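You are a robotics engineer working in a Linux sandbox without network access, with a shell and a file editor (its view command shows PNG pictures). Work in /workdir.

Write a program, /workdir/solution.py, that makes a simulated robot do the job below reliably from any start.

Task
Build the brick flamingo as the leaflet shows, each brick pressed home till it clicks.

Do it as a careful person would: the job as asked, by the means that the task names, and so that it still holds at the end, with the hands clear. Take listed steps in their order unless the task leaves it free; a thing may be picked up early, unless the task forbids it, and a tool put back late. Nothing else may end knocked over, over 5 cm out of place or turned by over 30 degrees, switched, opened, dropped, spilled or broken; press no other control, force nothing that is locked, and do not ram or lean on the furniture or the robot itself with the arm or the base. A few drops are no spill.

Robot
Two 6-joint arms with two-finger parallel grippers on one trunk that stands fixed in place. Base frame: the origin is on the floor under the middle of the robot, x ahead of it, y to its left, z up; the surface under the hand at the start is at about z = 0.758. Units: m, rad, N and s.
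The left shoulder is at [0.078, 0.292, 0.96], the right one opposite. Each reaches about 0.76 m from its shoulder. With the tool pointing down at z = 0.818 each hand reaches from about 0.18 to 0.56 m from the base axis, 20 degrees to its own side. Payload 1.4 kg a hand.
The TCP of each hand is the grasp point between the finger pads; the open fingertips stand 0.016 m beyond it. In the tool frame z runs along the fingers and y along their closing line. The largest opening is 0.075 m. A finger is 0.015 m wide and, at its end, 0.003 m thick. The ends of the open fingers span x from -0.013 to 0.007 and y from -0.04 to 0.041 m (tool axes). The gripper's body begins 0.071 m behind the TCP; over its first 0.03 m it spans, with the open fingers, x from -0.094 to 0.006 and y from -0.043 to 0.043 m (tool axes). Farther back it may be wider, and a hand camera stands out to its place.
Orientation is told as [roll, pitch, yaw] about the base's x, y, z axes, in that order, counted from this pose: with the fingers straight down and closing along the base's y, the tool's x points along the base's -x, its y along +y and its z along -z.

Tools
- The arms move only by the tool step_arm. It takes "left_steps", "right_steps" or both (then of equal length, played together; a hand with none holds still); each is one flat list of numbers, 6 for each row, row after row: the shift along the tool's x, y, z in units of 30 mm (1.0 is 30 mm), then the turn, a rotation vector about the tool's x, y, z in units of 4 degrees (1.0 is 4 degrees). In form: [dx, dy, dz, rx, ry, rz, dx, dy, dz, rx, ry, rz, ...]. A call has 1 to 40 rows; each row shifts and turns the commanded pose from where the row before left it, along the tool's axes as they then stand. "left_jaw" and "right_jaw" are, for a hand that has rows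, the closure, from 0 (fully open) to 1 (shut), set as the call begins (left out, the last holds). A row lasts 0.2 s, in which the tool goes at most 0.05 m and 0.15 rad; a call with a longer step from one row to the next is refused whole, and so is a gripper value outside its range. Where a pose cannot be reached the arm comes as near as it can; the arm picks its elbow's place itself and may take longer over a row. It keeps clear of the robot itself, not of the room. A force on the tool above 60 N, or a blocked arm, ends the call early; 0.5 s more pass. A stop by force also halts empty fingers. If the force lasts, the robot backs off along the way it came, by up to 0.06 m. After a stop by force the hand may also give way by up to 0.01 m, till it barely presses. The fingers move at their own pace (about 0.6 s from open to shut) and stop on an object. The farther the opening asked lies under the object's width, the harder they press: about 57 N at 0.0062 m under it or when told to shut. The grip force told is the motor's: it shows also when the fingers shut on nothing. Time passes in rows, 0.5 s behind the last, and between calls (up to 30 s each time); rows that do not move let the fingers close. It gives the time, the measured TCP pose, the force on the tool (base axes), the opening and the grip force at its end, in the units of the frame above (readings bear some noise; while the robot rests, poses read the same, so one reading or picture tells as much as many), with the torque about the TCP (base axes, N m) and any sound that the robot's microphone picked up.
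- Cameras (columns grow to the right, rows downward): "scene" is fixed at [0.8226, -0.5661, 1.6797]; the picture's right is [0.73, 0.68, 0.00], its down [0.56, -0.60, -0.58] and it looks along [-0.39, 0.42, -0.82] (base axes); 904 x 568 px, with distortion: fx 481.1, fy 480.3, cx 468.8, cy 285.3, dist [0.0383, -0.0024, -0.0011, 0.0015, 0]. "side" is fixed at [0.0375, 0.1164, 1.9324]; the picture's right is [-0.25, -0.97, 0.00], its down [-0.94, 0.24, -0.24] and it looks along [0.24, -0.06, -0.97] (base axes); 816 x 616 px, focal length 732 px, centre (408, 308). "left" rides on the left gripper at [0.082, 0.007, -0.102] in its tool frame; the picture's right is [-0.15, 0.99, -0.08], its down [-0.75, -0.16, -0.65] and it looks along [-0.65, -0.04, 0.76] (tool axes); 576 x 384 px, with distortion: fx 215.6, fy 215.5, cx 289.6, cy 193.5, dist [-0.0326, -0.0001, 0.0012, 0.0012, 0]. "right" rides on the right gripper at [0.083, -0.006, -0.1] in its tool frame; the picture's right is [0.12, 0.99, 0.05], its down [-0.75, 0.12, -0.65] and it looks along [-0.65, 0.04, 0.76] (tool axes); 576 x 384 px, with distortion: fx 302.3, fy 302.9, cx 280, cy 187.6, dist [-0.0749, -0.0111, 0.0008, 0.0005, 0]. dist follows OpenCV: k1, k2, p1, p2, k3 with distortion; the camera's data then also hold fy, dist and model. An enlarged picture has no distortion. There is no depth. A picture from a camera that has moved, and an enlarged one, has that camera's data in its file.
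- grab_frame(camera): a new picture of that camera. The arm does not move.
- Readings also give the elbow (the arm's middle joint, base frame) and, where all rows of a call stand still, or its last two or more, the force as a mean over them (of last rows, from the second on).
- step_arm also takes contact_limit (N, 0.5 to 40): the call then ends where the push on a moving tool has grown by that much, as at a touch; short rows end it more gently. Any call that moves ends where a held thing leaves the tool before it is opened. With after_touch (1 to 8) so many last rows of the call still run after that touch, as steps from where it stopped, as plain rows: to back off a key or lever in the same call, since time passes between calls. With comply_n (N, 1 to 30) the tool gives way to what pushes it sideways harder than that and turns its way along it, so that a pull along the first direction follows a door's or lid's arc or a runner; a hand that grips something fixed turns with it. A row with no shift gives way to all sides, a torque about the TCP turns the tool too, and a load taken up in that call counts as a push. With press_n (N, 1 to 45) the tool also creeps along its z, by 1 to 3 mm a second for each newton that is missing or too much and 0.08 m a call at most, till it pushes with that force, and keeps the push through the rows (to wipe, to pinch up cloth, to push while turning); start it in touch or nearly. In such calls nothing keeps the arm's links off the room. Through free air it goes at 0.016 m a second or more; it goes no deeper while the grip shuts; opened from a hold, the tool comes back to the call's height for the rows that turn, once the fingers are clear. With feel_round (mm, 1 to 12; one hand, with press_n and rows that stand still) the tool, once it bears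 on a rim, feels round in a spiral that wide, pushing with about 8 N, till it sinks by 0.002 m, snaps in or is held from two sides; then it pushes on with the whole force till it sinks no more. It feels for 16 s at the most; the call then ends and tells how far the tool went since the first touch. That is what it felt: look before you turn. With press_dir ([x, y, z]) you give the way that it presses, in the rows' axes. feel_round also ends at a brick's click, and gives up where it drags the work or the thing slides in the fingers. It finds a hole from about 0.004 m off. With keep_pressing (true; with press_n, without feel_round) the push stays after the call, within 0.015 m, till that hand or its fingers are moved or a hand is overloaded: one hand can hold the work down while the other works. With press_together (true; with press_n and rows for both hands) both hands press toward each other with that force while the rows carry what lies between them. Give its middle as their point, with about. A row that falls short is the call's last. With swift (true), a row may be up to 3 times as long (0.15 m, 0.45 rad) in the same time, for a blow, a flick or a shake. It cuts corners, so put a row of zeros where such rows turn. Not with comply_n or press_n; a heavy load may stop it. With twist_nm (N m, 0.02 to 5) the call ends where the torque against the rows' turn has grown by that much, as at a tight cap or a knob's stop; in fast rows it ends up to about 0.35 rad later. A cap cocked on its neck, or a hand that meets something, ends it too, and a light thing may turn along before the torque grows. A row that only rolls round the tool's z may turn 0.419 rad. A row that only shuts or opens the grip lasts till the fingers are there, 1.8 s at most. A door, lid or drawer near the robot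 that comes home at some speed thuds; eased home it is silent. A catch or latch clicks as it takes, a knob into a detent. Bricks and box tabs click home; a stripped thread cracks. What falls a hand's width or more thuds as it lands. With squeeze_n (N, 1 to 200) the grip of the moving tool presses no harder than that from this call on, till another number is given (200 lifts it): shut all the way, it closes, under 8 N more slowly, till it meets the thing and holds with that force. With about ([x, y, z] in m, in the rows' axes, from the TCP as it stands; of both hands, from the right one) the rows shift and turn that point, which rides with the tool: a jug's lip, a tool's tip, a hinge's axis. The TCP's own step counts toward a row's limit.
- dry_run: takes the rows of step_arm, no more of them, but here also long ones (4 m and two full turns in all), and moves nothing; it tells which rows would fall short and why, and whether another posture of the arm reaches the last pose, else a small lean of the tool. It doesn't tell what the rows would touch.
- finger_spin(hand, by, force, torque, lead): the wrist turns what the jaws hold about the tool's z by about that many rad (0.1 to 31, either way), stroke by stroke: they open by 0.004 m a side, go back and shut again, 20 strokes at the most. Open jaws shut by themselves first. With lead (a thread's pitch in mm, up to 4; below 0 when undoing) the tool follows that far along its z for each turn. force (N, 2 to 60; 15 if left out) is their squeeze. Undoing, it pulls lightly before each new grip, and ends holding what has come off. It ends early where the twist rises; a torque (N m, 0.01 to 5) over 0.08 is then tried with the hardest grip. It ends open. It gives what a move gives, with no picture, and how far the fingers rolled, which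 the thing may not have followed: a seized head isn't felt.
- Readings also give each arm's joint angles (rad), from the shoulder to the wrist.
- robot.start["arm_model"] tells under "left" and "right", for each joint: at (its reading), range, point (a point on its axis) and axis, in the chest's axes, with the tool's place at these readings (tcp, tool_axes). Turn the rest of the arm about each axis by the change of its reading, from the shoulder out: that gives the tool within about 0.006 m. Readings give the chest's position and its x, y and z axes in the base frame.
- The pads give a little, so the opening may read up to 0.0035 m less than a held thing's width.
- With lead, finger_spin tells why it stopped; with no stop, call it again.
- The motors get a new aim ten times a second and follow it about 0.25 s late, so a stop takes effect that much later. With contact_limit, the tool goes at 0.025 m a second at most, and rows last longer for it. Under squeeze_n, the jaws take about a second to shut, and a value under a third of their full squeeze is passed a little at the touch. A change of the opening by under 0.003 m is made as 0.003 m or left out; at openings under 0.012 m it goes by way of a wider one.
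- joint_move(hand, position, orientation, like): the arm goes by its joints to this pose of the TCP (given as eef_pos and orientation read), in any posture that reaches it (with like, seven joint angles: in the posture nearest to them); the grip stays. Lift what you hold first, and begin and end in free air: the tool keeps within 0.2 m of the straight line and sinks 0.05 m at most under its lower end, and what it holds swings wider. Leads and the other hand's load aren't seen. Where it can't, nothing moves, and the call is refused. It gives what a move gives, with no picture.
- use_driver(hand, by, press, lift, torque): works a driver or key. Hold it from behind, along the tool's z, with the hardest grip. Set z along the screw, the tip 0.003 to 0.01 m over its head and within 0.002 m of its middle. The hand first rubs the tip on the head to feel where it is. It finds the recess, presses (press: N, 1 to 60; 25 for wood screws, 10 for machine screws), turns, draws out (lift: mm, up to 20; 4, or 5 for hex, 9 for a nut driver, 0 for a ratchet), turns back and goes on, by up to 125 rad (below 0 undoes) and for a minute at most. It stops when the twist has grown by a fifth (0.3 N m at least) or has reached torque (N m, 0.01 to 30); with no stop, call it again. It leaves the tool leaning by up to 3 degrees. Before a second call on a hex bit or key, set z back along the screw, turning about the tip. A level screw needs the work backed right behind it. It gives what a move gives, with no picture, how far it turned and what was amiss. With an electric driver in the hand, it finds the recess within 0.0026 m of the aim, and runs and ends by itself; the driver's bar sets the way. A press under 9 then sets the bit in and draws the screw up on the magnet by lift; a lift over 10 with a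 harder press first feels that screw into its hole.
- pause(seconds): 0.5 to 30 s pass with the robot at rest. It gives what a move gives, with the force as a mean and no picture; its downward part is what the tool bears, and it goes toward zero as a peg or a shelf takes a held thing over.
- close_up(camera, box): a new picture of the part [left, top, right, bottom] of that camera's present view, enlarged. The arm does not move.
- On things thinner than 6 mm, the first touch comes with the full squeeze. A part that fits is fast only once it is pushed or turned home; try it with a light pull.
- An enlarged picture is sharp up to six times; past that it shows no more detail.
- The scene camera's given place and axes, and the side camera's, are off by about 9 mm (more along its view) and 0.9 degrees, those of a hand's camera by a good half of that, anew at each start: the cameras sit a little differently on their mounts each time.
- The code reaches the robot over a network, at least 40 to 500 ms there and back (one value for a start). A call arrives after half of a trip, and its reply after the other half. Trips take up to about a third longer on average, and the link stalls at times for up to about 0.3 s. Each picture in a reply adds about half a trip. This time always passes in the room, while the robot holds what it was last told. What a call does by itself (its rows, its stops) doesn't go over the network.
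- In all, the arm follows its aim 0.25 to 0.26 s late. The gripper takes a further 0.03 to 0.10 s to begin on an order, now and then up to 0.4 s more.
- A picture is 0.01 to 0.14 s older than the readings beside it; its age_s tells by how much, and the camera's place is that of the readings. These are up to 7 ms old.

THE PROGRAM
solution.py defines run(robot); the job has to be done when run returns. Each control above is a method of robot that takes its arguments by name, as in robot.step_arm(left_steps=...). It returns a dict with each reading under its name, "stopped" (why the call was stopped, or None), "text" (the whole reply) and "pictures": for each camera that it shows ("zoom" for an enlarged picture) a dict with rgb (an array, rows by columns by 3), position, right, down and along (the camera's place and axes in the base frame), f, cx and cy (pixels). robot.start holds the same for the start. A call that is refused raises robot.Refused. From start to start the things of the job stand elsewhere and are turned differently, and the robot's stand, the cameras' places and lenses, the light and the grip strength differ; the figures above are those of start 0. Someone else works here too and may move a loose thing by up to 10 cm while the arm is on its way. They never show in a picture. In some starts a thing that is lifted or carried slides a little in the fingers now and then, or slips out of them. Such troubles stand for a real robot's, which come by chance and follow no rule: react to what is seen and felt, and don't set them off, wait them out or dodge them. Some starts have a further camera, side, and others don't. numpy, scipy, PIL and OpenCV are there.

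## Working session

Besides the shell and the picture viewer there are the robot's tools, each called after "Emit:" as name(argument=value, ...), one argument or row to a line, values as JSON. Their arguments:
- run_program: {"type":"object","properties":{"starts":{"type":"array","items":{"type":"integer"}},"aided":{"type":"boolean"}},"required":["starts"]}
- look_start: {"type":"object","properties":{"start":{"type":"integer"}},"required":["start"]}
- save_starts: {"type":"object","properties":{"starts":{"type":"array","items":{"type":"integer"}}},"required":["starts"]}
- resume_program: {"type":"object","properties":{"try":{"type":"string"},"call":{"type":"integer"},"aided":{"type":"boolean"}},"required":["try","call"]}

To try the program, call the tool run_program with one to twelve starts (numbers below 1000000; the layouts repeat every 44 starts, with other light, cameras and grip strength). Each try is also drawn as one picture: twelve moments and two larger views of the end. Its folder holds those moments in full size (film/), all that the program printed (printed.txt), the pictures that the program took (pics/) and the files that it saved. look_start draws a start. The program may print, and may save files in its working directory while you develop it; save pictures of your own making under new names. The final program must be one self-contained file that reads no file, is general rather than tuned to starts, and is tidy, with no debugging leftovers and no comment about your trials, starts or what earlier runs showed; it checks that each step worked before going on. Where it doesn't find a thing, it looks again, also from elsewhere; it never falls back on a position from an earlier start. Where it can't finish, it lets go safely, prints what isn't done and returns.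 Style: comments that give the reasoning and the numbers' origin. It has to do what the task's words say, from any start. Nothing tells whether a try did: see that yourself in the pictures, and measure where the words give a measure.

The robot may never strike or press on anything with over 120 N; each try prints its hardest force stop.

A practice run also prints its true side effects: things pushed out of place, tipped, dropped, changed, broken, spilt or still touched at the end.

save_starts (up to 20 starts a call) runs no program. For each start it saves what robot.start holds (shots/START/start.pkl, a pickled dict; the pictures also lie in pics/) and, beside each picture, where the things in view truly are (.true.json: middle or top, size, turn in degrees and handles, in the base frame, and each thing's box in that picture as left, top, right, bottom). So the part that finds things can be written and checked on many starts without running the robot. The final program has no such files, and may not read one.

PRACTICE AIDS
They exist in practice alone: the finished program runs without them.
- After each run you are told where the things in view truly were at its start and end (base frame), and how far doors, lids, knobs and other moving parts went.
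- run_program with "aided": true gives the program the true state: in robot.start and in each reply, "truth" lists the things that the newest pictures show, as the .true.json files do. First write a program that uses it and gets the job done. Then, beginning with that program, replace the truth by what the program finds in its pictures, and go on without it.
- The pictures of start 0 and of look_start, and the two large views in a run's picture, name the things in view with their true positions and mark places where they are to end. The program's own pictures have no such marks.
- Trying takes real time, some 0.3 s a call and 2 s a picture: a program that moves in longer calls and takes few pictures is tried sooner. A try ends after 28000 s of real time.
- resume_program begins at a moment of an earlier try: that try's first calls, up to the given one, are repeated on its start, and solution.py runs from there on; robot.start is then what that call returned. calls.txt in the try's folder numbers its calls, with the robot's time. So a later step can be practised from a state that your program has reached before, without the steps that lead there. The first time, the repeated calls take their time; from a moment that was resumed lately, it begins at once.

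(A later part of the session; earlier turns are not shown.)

Emit:
run_program(
  starts=[221,222,223,34,35,36,37,39,40,41,42,43],
)

```text
start 221: the program ran to its end; ended at 1916 s after 982 calls; force stops 0; side effects: none; picture: runs/051_start221/film.png
truly, at the start (base frame, m): light blue base plate middle [0.488, 0.045, 0.762], turned -69.0 degrees; light green two-by-two building plate middle [0.502, -0.218, 0.767], turned 82.0 degrees; orange round brick middle [0.573, 0.435, 0.769], turned -64.0 degrees; orange round brick middle [0.315, 0.182, 0.769], turned 82.0 degrees; orange round brick middle [0.428, 0.381, 0.774], turned -132.0 degrees; orange round brick middle [0.496, -0.087, 0.769], turned -53.0 degrees; pink two-by-six brick middle [0.424, 0.477, 0.769], turned -129.0 degrees; pink two-by-four brick middle [0.523, -0.326, 0.774], turned -25.0 degrees; white two-by-two sloped brick middle [0.599, -0.226, 0.774], turned 81.0 degrees; pink round brick middle [0.279, 0.415, 0.769], turned -85.0 degrees; red two-by-two sloped brick middle [0.403, -0.046, 0.769], turned 84.0 degrees; pink round brick middle [0.336, -0.02, 0.769], turned -135.0 degrees; pink two-by-three brick middle [0.457, -0.441, 0.769], turned 153.0 degrees; white one-by-two brick middle [0.532, 0.39, 0.774], turned 111.0 degrees; black two-by-two sloped brick middle [0.377, 0.13, 0.769], turned -160.0 degrees; pink two-by-two building plate middle [0.469, 0.295, 0.767], turned -55.0 degrees
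truly, at the end (base frame, m): light blue base plate middle [0.477, 0.078, 0.762], turned -69.0 degrees; light green two-by-two building plate middle [0.529, 0.03, 0.769], turned 111.0 degrees; orange round brick middle [0.482, 0.064, 0.794], turned -69.0 degrees; orange round brick middle [0.482, 0.064, 0.775], turned 21.0 degrees; orange round brick middle [0.465, 0.108, 0.775], turned 21.0 degrees; orange round brick middle [0.465, 0.108, 0.794], turned 21.0 degrees; pink two-by-six brick middle [0.477, 0.079, 0.814], turned 111.0 degrees; pink two-by-four brick middle [0.471, 0.094, 0.833], turned 111.0 degrees; white two-by-two sloped brick middle [0.488, 0.049, 0.833], turned -69.0 degrees; pink round brick middle [0.466, 0.109, 0.871], turned 111.0 degrees; red two-by-two sloped brick middle [0.477, 0.079, 0.852], turned -69.0 degrees; pink round brick middle [0.466, 0.109, 0.852], turned -69.0 degrees; pink two-by-three brick middle [0.463, 0.116, 0.89], turned 111.0 degrees; white one-by-two brick middle [0.469, 0.101, 0.91], turned 21.0 degrees; black two-by-two sloped brick middle [0.46, 0.124, 0.91], turned 111.0 degrees; pink two-by-two building plate middle [0.466, 0.109, 0.922], turned -160.0 degrees

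start 222: the program ran to its end; ended at 1319 s after 793 calls; force stops 0; side effects: none; picture: runs/051_start222/film.png
truly, at the start (base frame, m): light blue base plate middle [0.463, -0.126, 0.762], turned -84.0 degrees; light green two-by-two building plate middle [0.481, 0.195, 0.767], turned 173.0 degrees; orange round brick middle [0.618, 0.152, 0.768], turned -107.0 degrees; orange round brick middle [0.458, -0.012, 0.768], turned -95.0 degrees; orange round brick middle [0.563, -0.12, 0.768], turned -110.0 degrees; orange round brick middle [0.385, -0.584, 0.768], turned 48.0 degrees; pink two-by-six brick middle [0.54, 0.227, 0.773], turned -98.0 degrees; pink two-by-four brick middle [0.593, -0.565, 0.771], turned -77.0 degrees; white two-by-two sloped brick middle [0.547, 0.002, 0.768], turned -67.0 degrees; pink round brick middle [0.348, 0.245, 0.768], turned -33.0 degrees; red two-by-two sloped brick middle [0.405, -0.452, 0.773], turned 86.0 degrees; pink round brick middle [0.607, -0.429, 0.768], turned 58.0 degrees; pink two-by-three brick middle [0.383, 0.008, 0.768], turned 1.0 degrees; white one-by-two brick middle [0.334, 0.062, 0.768], turned 110.0 degrees; black two-by-two sloped brick middle [0.368, -0.124, 0.768], turned 146.0 degrees; pink two-by-two building plate middle [0.303, -0.582, 0.762], turned -79.0 degrees
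truly, at the end (base frame, m): light blue base plate middle [0.467, -0.129, 0.762], turned -81.0 degrees; light green two-by-two building plate middle [0.425, -0.071, 0.769], turned -171.0 degrees; orange round brick middle [0.472, -0.161, 0.794], turned -171.0 degrees; orange round brick middle [0.472, -0.161, 0.775], turned -171.0 degrees; orange round brick middle [0.465, -0.114, 0.775], turned 99.0 degrees; orange round brick middle [0.465, -0.114, 0.794], turned -81.0 degrees; pink two-by-six brick middle [0.467, -0.129, 0.813], turned -81.0 degrees; pink two-by-four brick middle [0.47, -0.145, 0.832], turned 99.0 degrees; white two-by-two sloped brick middle [0.462, -0.098, 0.833], turned 99.0 degrees; pink round brick middle [0.472, -0.161, 0.871], turned 9.0 degrees; red two-by-two sloped brick middle [0.467, -0.129, 0.852], turned 99.0 degrees; pink round brick middle [0.472, -0.161, 0.852], turned 9.0 degrees; pink two-by-three brick middle [0.474, -0.169, 0.89], turned -81.0 degrees; white one-by-two brick middle [0.471, -0.153, 0.909], turned 9.0 degrees; black two-by-two sloped brick middle [0.475, -0.177, 0.909], turned -81.0 degrees; pink two-by-two building plate middle [0.472, -0.161, 0.922], turned 9.0 degrees

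start 223: the program ran to its end; ended at 1740 s after 866 calls; force stops 1, the hardest at 60 N; side effects: none; picture: runs/051_start223/film.png
truly, at the start (base frame, m): light blue base plate middle [0.493, 0.104, 0.762], turned -35.0 degrees; light green two-by-two building plate middle [0.467, 0.415, 0.767], turned 32.0 degrees; orange round brick middle [0.464, 0.628, 0.768], turned 155.0 degrees; orange round brick middle [0.386, 0.258, 0.768], turned 129.0 degrees; orange round brick middle [0.358, 0.093, 0.768], turned -6.0 degrees; orange round brick middle [0.388, -0.004, 0.768], turned -100.0 degrees; pink two-by-six brick middle [0.55, 0.453, 0.773], turned 80.0 degrees; pink two-by-four brick middle [0.635, -0.217, 0.77], turned -118.0 degrees; white two-by-two sloped brick middle [0.614, 0.499, 0.768], turned -52.0 degrees; pink round brick middle [0.405, 0.337, 0.773], turned -40.0 degrees; red two-by-two sloped brick middle [0.461, -0.005, 0.768], turned -71.0 degrees; pink round brick middle [0.312, -0.015, 0.768], turned -72.0 degrees; pink two-by-three brick middle [0.307, -0.151, 0.768], turned -96.0 degrees; white one-by-two brick middle [0.568, 0.259, 0.768], turned -76.0 degrees; black two-by-two sloped brick middle [0.413, 0.466, 0.773], turned 71.0 degrees; pink two-by-two building plate middle [0.442, -0.348, 0.762], turned -149.0 degrees
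truly, at the end (base frame, m): light blue base plate middle [0.497, 0.099, 0.762], turned -35.0 degrees; light green two-by-two building plate middle [0.568, 0.089, 0.768], turned -35.0 degrees; orange round brick middle [0.471, 0.118, 0.794], turned 55.0 degrees; orange round brick middle [0.51, 0.09, 0.794], turned 55.0 degrees; orange round brick middle [0.51, 0.09, 0.775], turned -35.0 degrees; orange round brick middle [0.471, 0.118, 0.775], turned 145.0 degrees; pink two-by-six brick middle [0.497, 0.1, 0.813], turned -35.0 degrees; pink two-by-four brick middle [0.484, 0.109, 0.832], turned -35.0 degrees; white two-by-two sloped brick middle [0.523, 0.081, 0.832], turned -35.0 degrees; pink round brick middle [0.471, 0.118, 0.871], turned -35.0 degrees; red two-by-two sloped brick middle [0.497, 0.1, 0.852], turned -35.0 degrees; pink round brick middle [0.471, 0.118, 0.851], turned 145.0 degrees; pink two-by-three brick middle [0.464, 0.123, 0.89], turned -35.0 degrees; white one-by-two brick middle [0.478, 0.114, 0.909], turned 55.0 degrees; black two-by-two sloped brick middle [0.458, 0.127, 0.909], turned 145.0 degrees; pink two-by-two building plate middle [0.471, 0.118, 0.922], turned -125.0 degrees

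start 34: the program ran to its end; ended at 1877 s after 956 calls; force stops 0; side effects: none; picture: runs/051_start34/film.png
truly, at the start (base frame, m): light blue base plate middle [0.531, 0.008, 0.765], turned -74.0 degrees; light green two-by-two building plate middle [0.476, 0.272, 0.77], turned 4.0 degrees; orange round brick middle [0.349, 0.139, 0.771], turned 65.0 degrees; orange round brick middle [0.335, 0.193, 0.771], turned -86.0 degrees; orange round brick middle [0.343, -0.361, 0.779], turned 46.0 degrees; orange round brick middle [0.64, -0.364, 0.771], turned -31.0 degrees; pink two-by-six brick middle [0.623, 0.346, 0.771], turned -88.0 degrees; pink two-by-four brick middle [0.389, -0.257, 0.776], turned -45.0 degrees; white two-by-two sloped brick middle [0.448, 0.458, 0.771], turned -92.0 degrees; pink round brick middle [0.532, 0.47, 0.771], turned 170.0 degrees; red two-by-two sloped brick middle [0.411, 0.006, 0.771], turned -167.0 degrees; pink round brick middle [0.324, -0.003, 0.771], turned 94.0 degrees; pink two-by-three brick middle [0.533, -0.111, 0.771], turned -176.0 degrees; white one-by-two brick middle [0.391, 0.077, 0.771], turned 65.0 degrees; black two-by-two sloped brick middle [0.328, 0.361, 0.771], turned -26.0 degrees; pink two-by-two building plate middle [0.42, -0.12, 0.765], turned -41.0 degrees
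truly, at the end (base frame, m): light blue base plate middle [0.491, 0.068, 0.765], turned -74.0 degrees; light green two-by-two building plate middle [0.54, 0.016, 0.772], turned 16.0 degrees; orange round brick middle [0.495, 0.053, 0.778], turned 16.0 degrees; orange round brick middle [0.482, 0.099, 0.778], turned 16.0 degrees; orange round brick middle [0.495, 0.053, 0.797], turned 106.0 degrees; orange round brick middle [0.482, 0.099, 0.797], turned 16.0 degrees; pink two-by-six brick middle [0.491, 0.068, 0.816], turned 106.0 degrees; pink two-by-four brick middle [0.486, 0.084, 0.835], turned 106.0 degrees; white two-by-two sloped brick middle [0.5, 0.038, 0.835], turned -74.0 degrees; pink round brick middle [0.482, 0.099, 0.874], turned 106.0 degrees; red two-by-two sloped brick middle [0.491, 0.068, 0.855], turned -73.0 degrees; pink round brick middle [0.482, 0.099, 0.855], turned 16.0 degrees; pink two-by-three brick middle [0.479, 0.107, 0.893], turned -74.0 degrees; white one-by-two brick middle [0.484, 0.091, 0.912], turned -163.0 degrees; black two-by-two sloped brick middle [0.477, 0.114, 0.912], turned 106.0 degrees; pink two-by-two building plate middle [0.481, 0.099, 0.925], turned 16.0 degrees

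start 35: the program ran to its end; ended at 1238 s after 736 calls; force stops 0; side effects: none; picture: runs/051_start35/film.png
truly, at the start (base frame, m): light blue base plate middle [0.476, 0.186, 0.759], turned -86.0 degrees; light green two-by-two building plate middle [0.602, -0.078, 0.764], turned -49.0 degrees; orange round brick middle [0.264, 0.397, 0.766], turned -146.0 degrees; orange round brick middle [0.324, 0.515, 0.771], turned 173.0 degrees; orange round brick middle [0.492, -0.308, 0.766], turned -77.0 degrees; orange round brick middle [0.487, 0.055, 0.766], turned -152.0 degrees; pink two-by-six brick middle [0.526, 0.308, 0.766], turned 14.0 degrees; pink two-by-four brick middle [0.594, 0.097, 0.766], turned 150.0 degrees; white two-by-two sloped brick middle [0.479, 0.443, 0.771], turned 81.0 degrees; pink round brick middle [0.397, 0.515, 0.771], turned 28.0 degrees; red two-by-two sloped brick middle [0.364, 0.053, 0.766], turned 172.0 degrees; pink round brick middle [0.547, -0.147, 0.771], turned -56.0 degrees; pink two-by-three brick middle [0.325, 0.113, 0.766], turned -39.0 degrees; white one-by-two brick middle [0.372, 0.218, 0.766], turned -75.0 degrees; black two-by-two sloped brick middle [0.296, 0.628, 0.766], turned -171.0 degrees; pink two-by-two building plate middle [0.421, 0.462, 0.764], turned -72.0 degrees
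truly, at the end (base frame, m): light blue base plate middle [0.478, 0.186, 0.759], turned -89.0 degrees; light green two-by-two building plate middle [0.511, 0.123, 0.766], turned -179.0 degrees; orange round brick middle [0.478, 0.218, 0.772], turned -179.0 degrees; orange round brick middle [0.479, 0.17, 0.791], turned 91.0 degrees; orange round brick middle [0.478, 0.218, 0.791], turned -179.0 degrees; orange round brick middle [0.479, 0.17, 0.772], turned -179.0 degrees; pink two-by-six brick middle [0.478, 0.186, 0.811], turned -89.0 degrees; pink two-by-four brick middle [0.478, 0.202, 0.83], turned -89.0 degrees; white two-by-two sloped brick middle [0.479, 0.154, 0.83], turned -89.0 degrees; pink round brick middle [0.478, 0.218, 0.849], turned 1.0 degrees; red two-by-two sloped brick middle [0.479, 0.186, 0.849], turned -89.0 degrees; pink round brick middle [0.478, 0.218, 0.868], turned 1.0 degrees; pink two-by-three brick middle [0.478, 0.226, 0.887], turned 91.0 degrees; white one-by-two brick middle [0.479, 0.21, 0.907], turned 2.0 degrees; black two-by-two sloped brick middle [0.478, 0.234, 0.907], turned 91.0 degrees; pink two-by-two building plate middle [0.479, 0.218, 0.92], turned -89.0 degrees

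start 36: the program ran to its end; ended at 1337 s after 763 calls; force stops 0; side effects: none; picture: runs/051_start36/film.png
truly, at the start (base frame, m): light blue base plate middle [0.472, 0.001, 0.764], turned -93.0 degrees; light green two-by-two building plate middle [0.49, 0.333, 0.769], turned 83.0 degrees; orange round brick middle [0.572, 0.491, 0.77], turned -116.0 degrees; orange round brick middle [0.402, 0.49, 0.77], turned -134.0 degrees; orange round brick middle [0.384, 0.013, 0.77], turned 122.0 degrees; orange round brick middle [0.297, -0.311, 0.77], turned 130.0 degrees; pink two-by-six brick middle [0.568, 0.307, 0.775], turned -103.0 degrees; pink two-by-four brick middle [0.602, -0.238, 0.773], turned -156.0 degrees; white two-by-two sloped brick middle [0.317, 0.021, 0.77], turned -128.0 degrees; pink round brick middle [0.595, 0.054, 0.77], turned 20.0 degrees; red two-by-two sloped brick middle [0.334, -0.047, 0.77], turned -86.0 degrees; pink round brick middle [0.541, -0.183, 0.775], turned -71.0 degrees; pink two-by-three brick middle [0.58, -0.019, 0.77], turned 147.0 degrees; white one-by-two brick middle [0.562, 0.113, 0.77], turned 116.0 degrees; black two-by-two sloped brick middle [0.44, 0.369, 0.775], turned 117.0 degrees; pink two-by-two building plate middle [0.291, -0.248, 0.764], turned -127.0 degrees
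truly, at the end (base frame, m): light blue base plate middle [0.376, -0.032, 0.764], turned -92.0 degrees; light green two-by-two building plate middle [0.347, 0.034, 0.77], turned -3.0 degrees; orange round brick middle [0.375, -0.064, 0.796], turned 178.0 degrees; orange round brick middle [0.377, -0.016, 0.796], turned 87.0 degrees; orange round brick middle [0.377, -0.016, 0.777], turned 88.0 degrees; orange round brick middle [0.375, -0.063, 0.777], turned 88.0 degrees; pink two-by-six brick middle [0.376, -0.032, 0.815], turned -93.0 degrees; pink two-by-four brick middle [0.375, -0.048, 0.834], turned -93.0 degrees; white two-by-two sloped brick middle [0.377, 0.0, 0.834], turned 87.0 degrees; pink round brick middle [0.375, -0.064, 0.873], turned 177.0 degrees; red two-by-two sloped brick middle [0.376, -0.032, 0.854], turned 88.0 degrees; pink round brick middle [0.375, -0.064, 0.854], turned -3.0 degrees; pink two-by-three brick middle [0.374, -0.072, 0.892], turned 87.0 degrees; white one-by-two brick middle [0.375, -0.056, 0.911], turned -3.0 degrees; black two-by-two sloped brick middle [0.374, -0.08, 0.911], turned -93.0 degrees; pink two-by-two building plate middle [0.375, -0.064, 0.924], turned -2.0 degrees

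start 37: the program ran to its end; ended at 1457 s after 880 calls; force stops 0; side effects: none; picture: runs/051_start37/film.png
truly, at the start (base frame, m): light blue base plate middle [0.467, -0.174, 0.762], turned -91.0 degrees; light green two-by-two building plate middle [0.466, -0.488, 0.767], turned -140.0 degrees; orange round brick middle [0.702, 0.071, 0.768], turned 100.0 degrees; orange round brick middle [0.535, -0.051, 0.768], turned -101.0 degrees; orange round brick middle [0.299, -0.321, 0.768], turned -110.0 degrees; orange round brick middle [0.587, -0.424, 0.77], turned -152.0 degrees; pink two-by-six brick middle [0.556, 0.187, 0.773], turned 2.0 degrees; pink two-by-four brick middle [0.578, -0.246, 0.768], turned -113.0 degrees; white two-by-two sloped brick middle [0.673, 0.302, 0.768], turned -107.0 degrees; pink round brick middle [0.359, -0.144, 0.768], turned 45.0 degrees; red two-by-two sloped brick middle [0.291, -0.393, 0.768], turned -117.0 degrees; pink round brick middle [0.506, -0.53, 0.773], turned 12.0 degrees; pink two-by-three brick middle [0.569, -0.471, 0.77], turned -110.0 degrees; white one-by-two brick middle [0.387, -0.027, 0.768], turned -155.0 degrees; black two-by-two sloped brick middle [0.597, 0.019, 0.773], turned -133.0 degrees; pink two-by-two building plate middle [0.548, 0.115, 0.767], turned -51.0 degrees
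truly, at the end (base frame, m): light blue base plate middle [0.465, -0.173, 0.762], turned -92.0 degrees; light green two-by-two building plate middle [0.435, -0.108, 0.768], turned -92.0 degrees; orange round brick middle [0.464, -0.205, 0.794], turned 88.0 degrees; orange round brick middle [0.466, -0.157, 0.775], turned -92.0 degrees; orange round brick middle [0.464, -0.205, 0.775], turned -2.0 degrees; orange round brick middle [0.466, -0.157, 0.794], turned 88.0 degrees; pink two-by-six brick middle [0.465, -0.173, 0.813], turned 88.0 degrees; pink two-by-four brick middle [0.465, -0.189, 0.832], turned 88.0 degrees; white two-by-two sloped brick middle [0.466, -0.141, 0.832], turned 88.0 degrees; pink round brick middle [0.464, -0.205, 0.852], turned -92.0 degrees; red two-by-two sloped brick middle [0.465, -0.173, 0.852], turned 88.0 degrees; pink round brick middle [0.464, -0.205, 0.871], turned -92.0 degrees; pink two-by-three brick middle [0.464, -0.213, 0.89], turned -92.0 degrees; white one-by-two brick middle [0.464, -0.197, 0.909], turned -2.0 degrees; black two-by-two sloped brick middle [0.464, -0.221, 0.909], turned -92.0 degrees; pink two-by-two building plate middle [0.464, -0.205, 0.922], turned 88.0 degrees

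start 39: the program ran to its end; ended at 1866 s after 977 calls; force stops 0; side effects: none; picture: runs/051_start39/film.png
truly, at the start (base frame, m): light blue base plate middle [0.524, 0.012, 0.77], turned -77.0 degrees; light green two-by-two building plate middle [0.516, 0.276, 0.775], turned 142.0 degrees; orange round brick middle [0.623, 0.104, 0.776], turned -160.0 degrees; orange round brick middle [0.4, 0.1, 0.776], turned 10.0 degrees; orange round brick middle [0.709, -0.214, 0.776], turned -3.0 degrees; orange round brick middle [0.497, -0.111, 0.776], turned 99.0 degrees; pink two-by-six brick middle [0.546, 0.346, 0.781], turned -68.0 degrees; pink two-by-four brick middle [0.735, -0.266, 0.778], turned -51.0 degrees; white two-by-two sloped brick middle [0.412, 0.048, 0.776], turned 4.0 degrees; pink round brick middle [0.511, 0.478, 0.776], turned 44.0 degrees; red two-by-two sloped brick middle [0.412, -0.08, 0.776], turned -71.0 degrees; pink round brick middle [0.514, -0.217, 0.781], turned 63.0 degrees; pink two-by-three brick middle [0.423, -0.336, 0.776], turned -107.0 degrees; white one-by-two brick middle [0.326, 0.243, 0.776], turned 55.0 degrees; black two-by-two sloped brick middle [0.638, 0.017, 0.776], turned -132.0 degrees; pink two-by-two building plate middle [0.54, -0.466, 0.77], turned 148.0 degrees
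truly, at the end (base frame, m): light blue base plate middle [0.488, -0.054, 0.77], turned -83.0 degrees; light green two-by-two building plate middle [0.528, -0.114, 0.776], turned -173.0 degrees; orange round brick middle [0.49, -0.07, 0.802], turned -173.0 degrees; orange round brick middle [0.49, -0.07, 0.783], turned -173.0 degrees; orange round brick middle [0.484, -0.022, 0.802], turned -173.0 degrees; orange round brick middle [0.484, -0.022, 0.783], turned -83.0 degrees; pink two-by-six brick middle [0.488, -0.054, 0.821], turned -83.0 degrees; pink two-by-four brick middle [0.486, -0.038, 0.84], turned 97.0 degrees; white two-by-two sloped brick middle [0.492, -0.086, 0.84], turned -83.0 degrees; pink round brick middle [0.484, -0.022, 0.879], turned -173.0 degrees; red two-by-two sloped brick middle [0.488, -0.054, 0.859], turned -83.0 degrees; pink round brick middle [0.484, -0.022, 0.859], turned -83.0 degrees; pink two-by-three brick middle [0.483, -0.014, 0.898], turned -83.0 degrees; white one-by-two brick middle [0.485, -0.03, 0.917], turned 7.0 degrees; black two-by-two sloped brick middle [0.482, -0.006, 0.917], turned 97.0 degrees; pink two-by-two building plate middle [0.483, -0.022, 0.93], turned -173.0 degrees

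start 40: the program ran to its end; ended at 1686 s after 804 calls; force stops 0; side effects: none; picture: runs/051_start40/film.png
truly, at the start (base frame, m): light blue base plate middle [0.509, -0.044, 0.762], turned -90.0 degrees; light green two-by-two building plate middle [0.499, 0.241, 0.767], turned -54.0 degrees; orange round brick middle [0.362, 0.217, 0.768], turned -19.0 degrees; orange round brick middle [0.34, 0.287, 0.768], turned 148.0 degrees; orange round brick middle [0.386, -0.519, 0.768], turned 105.0 degrees; orange round brick middle [0.396, -0.176, 0.768], turned -130.0 degrees; pink two-by-six brick middle [0.537, 0.289, 0.773], turned 173.0 degrees; pink two-by-four brick middle [0.383, -0.094, 0.768], turned -101.0 degrees; white two-by-two sloped brick middle [0.663, 0.209, 0.768], turned 16.0 degrees; pink round brick middle [0.613, 0.065, 0.768], turned -53.0 degrees; red two-by-two sloped brick middle [0.586, -0.171, 0.768], turned -165.0 degrees; pink round brick middle [0.507, -0.319, 0.773], turned 7.0 degrees; pink two-by-three brick middle [0.378, 0.025, 0.768], turned 104.0 degrees; white one-by-two brick middle [0.44, 0.19, 0.773], turned 111.0 degrees; black two-by-two sloped brick middle [0.584, 0.154, 0.773], turned -50.0 degrees; pink two-by-two building plate middle [0.351, -0.35, 0.762], turned 138.0 degrees
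truly, at the end (base frame, m): light blue base plate middle [0.448, -0.05, 0.762], turned -92.0 degrees; light green two-by-two building plate middle [0.418, 0.015, 0.768], turned -92.0 degrees; orange round brick middle [0.449, -0.034, 0.794], turned 178.0 degrees; orange round brick middle [0.447, -0.082, 0.794], turned 88.0 degrees; orange round brick middle [0.447, -0.082, 0.775], turned -2.0 degrees; orange round brick middle [0.449, -0.034, 0.775], turned -92.0 degrees; pink two-by-six brick middle [0.448, -0.05, 0.813], turned 88.0 degrees; pink two-by-four brick middle [0.448, -0.066, 0.833], turned -92.0 degrees; white two-by-two sloped brick middle [0.449, -0.018, 0.833], turned 88.0 degrees; pink round brick middle [0.447, -0.082, 0.871], turned -92.0 degrees; red two-by-two sloped brick middle [0.448, -0.05, 0.852], turned 88.0 degrees; pink round brick middle [0.447, -0.082, 0.852], turned -2.0 degrees; pink two-by-three brick middle [0.447, -0.09, 0.89], turned -92.0 degrees; white one-by-two brick middle [0.448, -0.074, 0.909], turned 178.0 degrees; black two-by-two sloped brick middle [0.447, -0.098, 0.909], turned -92.0 degrees; pink two-by-two building plate middle [0.447, -0.082, 0.922], turned 178.0 degrees

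start 41: the program ran to its end; ended at 1516 s after 847 calls; force stops 0; side effects: none; picture: runs/051_start41/film.png
truly, at the start (base frame, m): light blue base plate middle [0.345, -0.138, 0.757], turned -98.0 degrees; light green two-by-two building plate middle [0.433, 0.137, 0.762], turned -8.0 degrees; orange round brick middle [0.27, -0.054, 0.763], turned 175.0 degrees; orange round brick middle [0.4, -0.032, 0.763], turned -111.0 degrees; orange round brick middle [0.499, -0.059, 0.763], turned 42.0 degrees; orange round brick middle [0.338, -0.025, 0.763], turned -45.0 degrees; pink two-by-six brick middle [0.483, 0.192, 0.768], turned 137.0 degrees; pink two-by-four brick middle [0.369, -0.293, 0.763], turned 170.0 degrees; white two-by-two sloped brick middle [0.694, 0.13, 0.765], turned -21.0 degrees; pink round brick middle [0.298, 0.227, 0.763], turned 59.0 degrees; red two-by-two sloped brick middle [0.336, -0.506, 0.768], turned -153.0 degrees; pink round brick middle [0.179, -0.356, 0.763], turned -67.0 degrees; pink two-by-three brick middle [0.386, -0.399, 0.768], turned 127.0 degrees; white one-by-two brick middle [0.229, -0.215, 0.763], turned 22.0 degrees; black two-by-two sloped brick middle [0.392, 0.085, 0.768], turned 25.0 degrees; pink two-by-two building plate middle [0.472, -0.502, 0.757], turned -148.0 degrees
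truly, at the end (base frame, m): light blue base plate middle [0.351, -0.145, 0.757], turned -98.0 degrees; light green two-by-two building plate middle [0.328, -0.078, 0.763], turned -8.0 degrees; orange round brick middle [0.353, -0.129, 0.769], turned -98.0 degrees; orange round brick middle [0.353, -0.129, 0.789], turned -8.0 degrees; orange round brick middle [0.347, -0.177, 0.789], turned -98.0 degrees; orange round brick middle [0.347, -0.177, 0.769], turned 82.0 degrees; pink two-by-six brick middle [0.351, -0.145, 0.808], turned 82.0 degrees; pink two-by-four brick middle [0.349, -0.161, 0.827], turned -98.0 degrees; white two-by-two sloped brick middle [0.355, -0.114, 0.827], turned 82.0 degrees; pink round brick middle [0.346, -0.177, 0.846], turned -98.0 degrees; red two-by-two sloped brick middle [0.351, -0.145, 0.846], turned 82.0 degrees; pink round brick middle [0.346, -0.177, 0.866], turned 82.0 degrees; pink two-by-three brick middle [0.345, -0.185, 0.885], turned -98.0 degrees; white one-by-two brick middle [0.347, -0.169, 0.904], turned 172.0 degrees; black two-by-two sloped brick middle [0.343, -0.193, 0.904], turned -98.0 degrees; pink two-by-two building plate middle [0.345, -0.177, 0.917], turned -98.0 degrees

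start 42: the program ran to its end; ended at 548 s after 363 calls; force stops 0; side effects: none; picture: runs/051_start42/film.png
truly, at the start (base frame, m): light blue base plate middle [0.491, 0.002, 0.764], turned -112.0 degrees; light green two-by-two building plate middle [0.565, 0.254, 0.769], turned -130.0 degrees; orange round brick middle [0.459, 0.43, 0.771], turned 99.0 degrees; orange round brick middle [0.616, 0.048, 0.771], turned -38.0 degrees; orange round brick middle [0.591, 0.182, 0.776], turned -127.0 degrees; orange round brick middle [0.358, 0.022, 0.771], turned 96.0 degrees; pink two-by-six brick middle [0.712, 0.338, 0.771], turned -103.0 degrees; pink two-by-four brick middle [0.745, -0.373, 0.771], turned -51.0 degrees; white two-by-two sloped brick middle [0.399, 0.256, 0.771], turned -33.0 degrees; pink round brick middle [0.418, -0.304, 0.776], turned -153.0 degrees; red two-by-two sloped brick middle [0.519, -0.391, 0.776], turned 32.0 degrees; pink round brick middle [0.308, -0.261, 0.771], turned 88.0 degrees; pink two-by-three brick middle [0.343, -0.18, 0.771], turned -68.0 degrees; white one-by-two brick middle [0.444, -0.144, 0.771], turned 67.0 degrees; black two-by-two sloped brick middle [0.493, 0.19, 0.776], turned -41.0 degrees; pink two-by-two building plate middle [0.322, -0.56, 0.764], turned 16.0 degrees
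truly, at the end (base frame, m): light blue base plate middle [0.421, 0.04, 0.764], turned -113.0 degrees; light green two-by-two building plate middle [0.426, -0.032, 0.771], turned -113.0 degrees; orange round brick middle [0.415, 0.025, 0.796], turned 67.0 degrees; orange round brick middle [0.434, 0.069, 0.796], turned -113.0 degrees; orange round brick middle [0.434, 0.069, 0.777], turned 67.0 degrees; orange round brick middle [0.415, 0.025, 0.777], turned -113.0 degrees; pink two-by-six brick middle [0.711, 0.343, 0.771], turned -104.0 degrees; pink two-by-four brick middle [0.745, -0.373, 0.771], turned -51.0 degrees; white two-by-two sloped brick middle [0.399, 0.256, 0.771], turned -33.0 degrees; pink round brick middle [0.418, -0.304, 0.776], turned -153.0 degrees; red two-by-two sloped brick middle [0.519, -0.391, 0.776], turned 32.0 degrees; pink round brick middle [0.308, -0.261, 0.771], turned 88.0 degrees; pink two-by-three brick middle [0.343, -0.18, 0.771], turned -68.0 degrees; white one-by-two brick middle [0.444, -0.144, 0.771], turned 67.0 degrees; black two-by-two sloped brick middle [0.493, 0.19, 0.776], turned -41.0 degrees; pink two-by-two building plate middle [0.322, -0.56, 0.764], turned 16.0 degrees
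Not finished, as the pink 2x6 brick cannot be brought to its place. Still to go on: pink 2x6 brick, white slope, pink 2x4 brick, pink round brick, red slope, pink round brick, pink 2x3 brick, white 1x2 brick, black slope, pink 2x2 plate.

start 43: the program ran to its end; ended at 1356 s after 751 calls; force stops 0; side effects: none; picture: runs/051_start43/film.png
truly, at the start (base frame, m): light blue base plate middle [0.501, 0.097, 0.761], turned -91.0 degrees; light green two-by-two building plate middle [0.421, 0.386, 0.766], turned 119.0 degrees; orange round brick middle [0.282, 0.397, 0.767], turned 168.0 degrees; orange round brick middle [0.332, 0.598, 0.767], turned -11.0 degrees; orange round brick middle [0.429, -0.104, 0.772], turned 137.0 degrees; orange round brick middle [0.451, -0.015, 0.767], turned -88.0 degrees; pink two-by-six brick middle [0.536, 0.239, 0.767], turned 28.0 degrees; pink two-by-four brick middle [0.484, -0.174, 0.772], turned 23.0 degrees; white two-by-two sloped brick middle [0.348, 0.175, 0.767], turned -130.0 degrees; pink round brick middle [0.356, 0.471, 0.772], turned -113.0 degrees; red two-by-two sloped brick middle [0.372, -0.227, 0.767], turned 7.0 degrees; pink round brick middle [0.389, -0.006, 0.767], turned -175.0 degrees; pink two-by-three brick middle [0.674, -0.095, 0.77], turned -137.0 degrees; white one-by-two brick middle [0.318, 0.252, 0.767], turned -141.0 degrees; black two-by-two sloped brick middle [0.507, 0.48, 0.772], turned -163.0 degrees; pink two-by-two building plate middle [0.677, -0.203, 0.761], turned -107.0 degrees
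truly, at the end (base frame, m): light blue base plate middle [0.5, 0.096, 0.761], turned -92.0 degrees; light green two-by-two building plate middle [0.53, 0.031, 0.767], turned -92.0 degrees; orange round brick middle [0.5, 0.08, 0.793], turned 178.0 degrees; orange round brick middle [0.501, 0.128, 0.793], turned 88.0 degrees; orange round brick middle [0.501, 0.128, 0.774], turned 178.0 degrees; orange round brick middle [0.5, 0.08, 0.774], turned 88.0 degrees; pink two-by-six brick middle [0.5, 0.096, 0.812], turned -92.0 degrees; pink two-by-four brick middle [0.501, 0.112, 0.831], turned 88.0 degrees; white two-by-two sloped brick middle [0.499, 0.064, 0.831], turned -92.0 degrees; pink round brick middle [0.502, 0.128, 0.87], turned -92.0 degrees; red two-by-two sloped brick middle [0.501, 0.096, 0.851], turned -92.0 degrees; pink round brick middle [0.502, 0.128, 0.851], turned -92.0 degrees; pink two-by-three brick middle [0.502, 0.136, 0.889], turned 88.0 degrees; white one-by-two brick middle [0.502, 0.12, 0.908], turned 178.0 degrees; black two-by-two sloped brick middle [0.503, 0.144, 0.908], turned 88.0 degrees; pink two-by-two building plate middle [0.502, 0.128, 0.921], turned 178.0 degrees
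```

View /workdir/runs/051_start42/film.png

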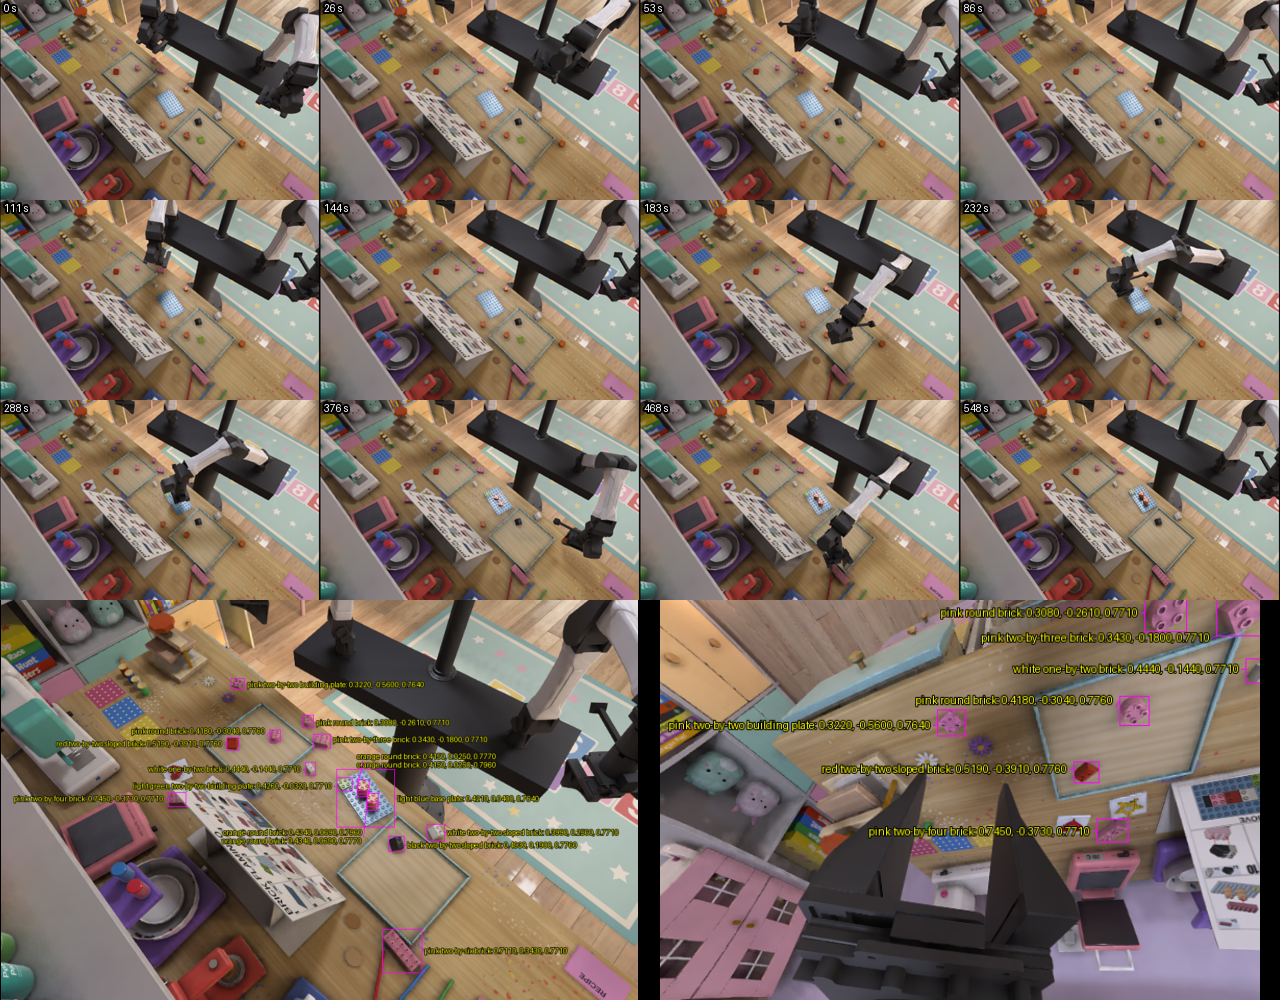

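```bash
cd /workdir && cp solution.py bak/solution_051.py && ls runs/051_start42 runs/051_start42/pics | tail -60; tail -90 runs/051_start42/calls.txt | cut -c1-200; cat dev/use.sh
```

```text
304_zoom.json
304_zoom.png
306_zoom.json
306_zoom.png
308_zoom.json
308_zoom.png
309_zoom.json
309_zoom.png
311_zoom.json
311_zoom.png
313_zoom.json
313_zoom.png
315_zoom.json
315_zoom.png
318_zoom.json
318_zoom.png
322_zoom.json
322_zoom.png
324_zoom.json
324_zoom.png
328_zoom.json
328_zoom.png
330_zoom.json
330_zoom.png
332_zoom.json
332_zoom.png
341_zoom.json
341_zoom.png
343_zoom.json
343_zoom.png
345_zoom.json
345_zoom.png
346_zoom.json
346_zoom.png
348_zoom.json
348_zoom.png
351_zoom.json
351_zoom.png
353_zoom.json
353_zoom.png
355_zoom.json
355_zoom.png
357_zoom.json
357_zoom.png
361_zoom.json
361_zoom.png
364_zoom.json
364_zoom.png
371_zoom.json
371_zoom.png
383_zoom.json
383_zoom.png
385_zoom.json
385_zoom.png
388_zoom.json
388_zoom.png
403_zoom.json
403_zoom.png
405_zoom.json
405_zoom.png
274 391.8 s step_arm
275 391.9 s close_up
276 393.6 s step_arm
277 393.6 s close_up
278 398.2 s step_arm
279 398.3 s close_up
280 399.5 s step_arm
281 400.9 s step_arm
282 403.0 s step_arm
283 403.1 s close_up
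284 408.6 s step_arm
285 408.6 s close_up
286 410.0 s step_arm
287 410.8 s step_arm
288 412.9 s step_arm
289 412.9 s close_up
290 415.6 s step_arm
291 415.7 s close_up
292 417.6 s step_arm
293 417.7 s close_up
294 418.9 s step_arm
295 419.6 s step_arm
296 420.4 s step_arm
297 421.2 s step_arm
298 423.4 s step_arm
299 424.4 s step_arm
300 426.0 s step_arm
301 426.0 s close_up
302 428.4 s step_arm
303 428.4 s close_up
304 432.6 s step_arm
305 432.9 s close_up
306 433.1 s close_up
307 437.1 s step_arm
308 437.2 s close_up
309 441.8 s step_arm
310 441.9 s close_up
311 446.9 s step_arm
312 447.0 s close_up
313 448.9 s step_arm
314 448.9 s close_up
315 454.0 s step_arm
316 454.1 s close_up
317 455.1 s step_arm
318 456.3 s step_arm
319 458.4 s step_arm
320 458.5 s close_up
321 467.6 s step_arm
322 467.6 s close_up
323 468.8 s step_arm
324 469.8 s step_arm
325 479.0 s step_arm
326 479.8 s joint_move
327 486.7 s step_arm
328 487.7 s step_arm
329 487.7 s close_up
330 488.7 s step_arm
331 489.5 s step_arm
332 490.3 s step_arm
333 491.1 s step_arm
334 492.6 s step_arm
335 493.8 s step_arm
336 495.4 s step_arm
337 496.3 s step_arm
338 497.7 s step_arm
339 499.7 s step_arm
340 499.7 s close_up
341 503.6 s step_arm
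342 503.7 s close_up
343 514.1 s step_arm
344 515.5 s step_arm
345 515.6 s close_up
346 516.6 s step_arm
347 517.4 s step_arm
348 518.1 s step_arm
349 518.9 s step_arm
350 519.6 s step_arm
351 520.4 s step_arm
352 521.2 s step_arm
353 522.8 s step_arm
354 523.9 s step_arm
355 525.5 s step_arm
356 526.5 s step_arm
357 528.5 s step_arm
358 530.5 s step_arm
359 530.6 s close_up
360 534.5 s step_arm
361 534.6 s close_up
362 547.0 s step_arm
363 547.8 s joint_move
#!/bin/bash
# use.sh            -> solution.py runs the dev program from the start
# use.sh RUN CALL   -> solution.py resumes from the state kept at that call
cd /workdir
if [ -z "$1" ]; then B="    M.run(robot)"; else B="    robot.n=$2; devtools.restore('$1',$2,M.Builder).build()"; fi
cat > solution.py <<X
import os; os.environ['OMP_NUM_THREADS']=os.environ['OPENBLAS_NUM_THREADS']='1'
import sys; sys.path.insert(0,'/workdir/dev')
from rig import Log
import devtools, cv2, $(ls src/[a-z]_*.py | tail -1 | xargs basename | sed s/.py//) as M
cv2.setNumThreads(1)
def run(robot):
    robot=devtools.S.robot=Log(robot)
$B
X
```

```bash
cd /workdir && wc -l src/* && cat src/k_build.py
```

```text
      0 src/__pycache__
    186 src/a_geom.py
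    223 src/b_shapes.py
    201 src/c_fit.py
    226 src/d_find.py
    264 src/e_arm.py
     40 src/f_calib.py
    204 src/g_bench.py
    417 src/h_plan.py
     21 src/header.txt
    235 src/i_look.py
    187 src/j_join.py
    465 src/k_build.py
   2669 totalwc: src/__pycache__: Is a directory
```

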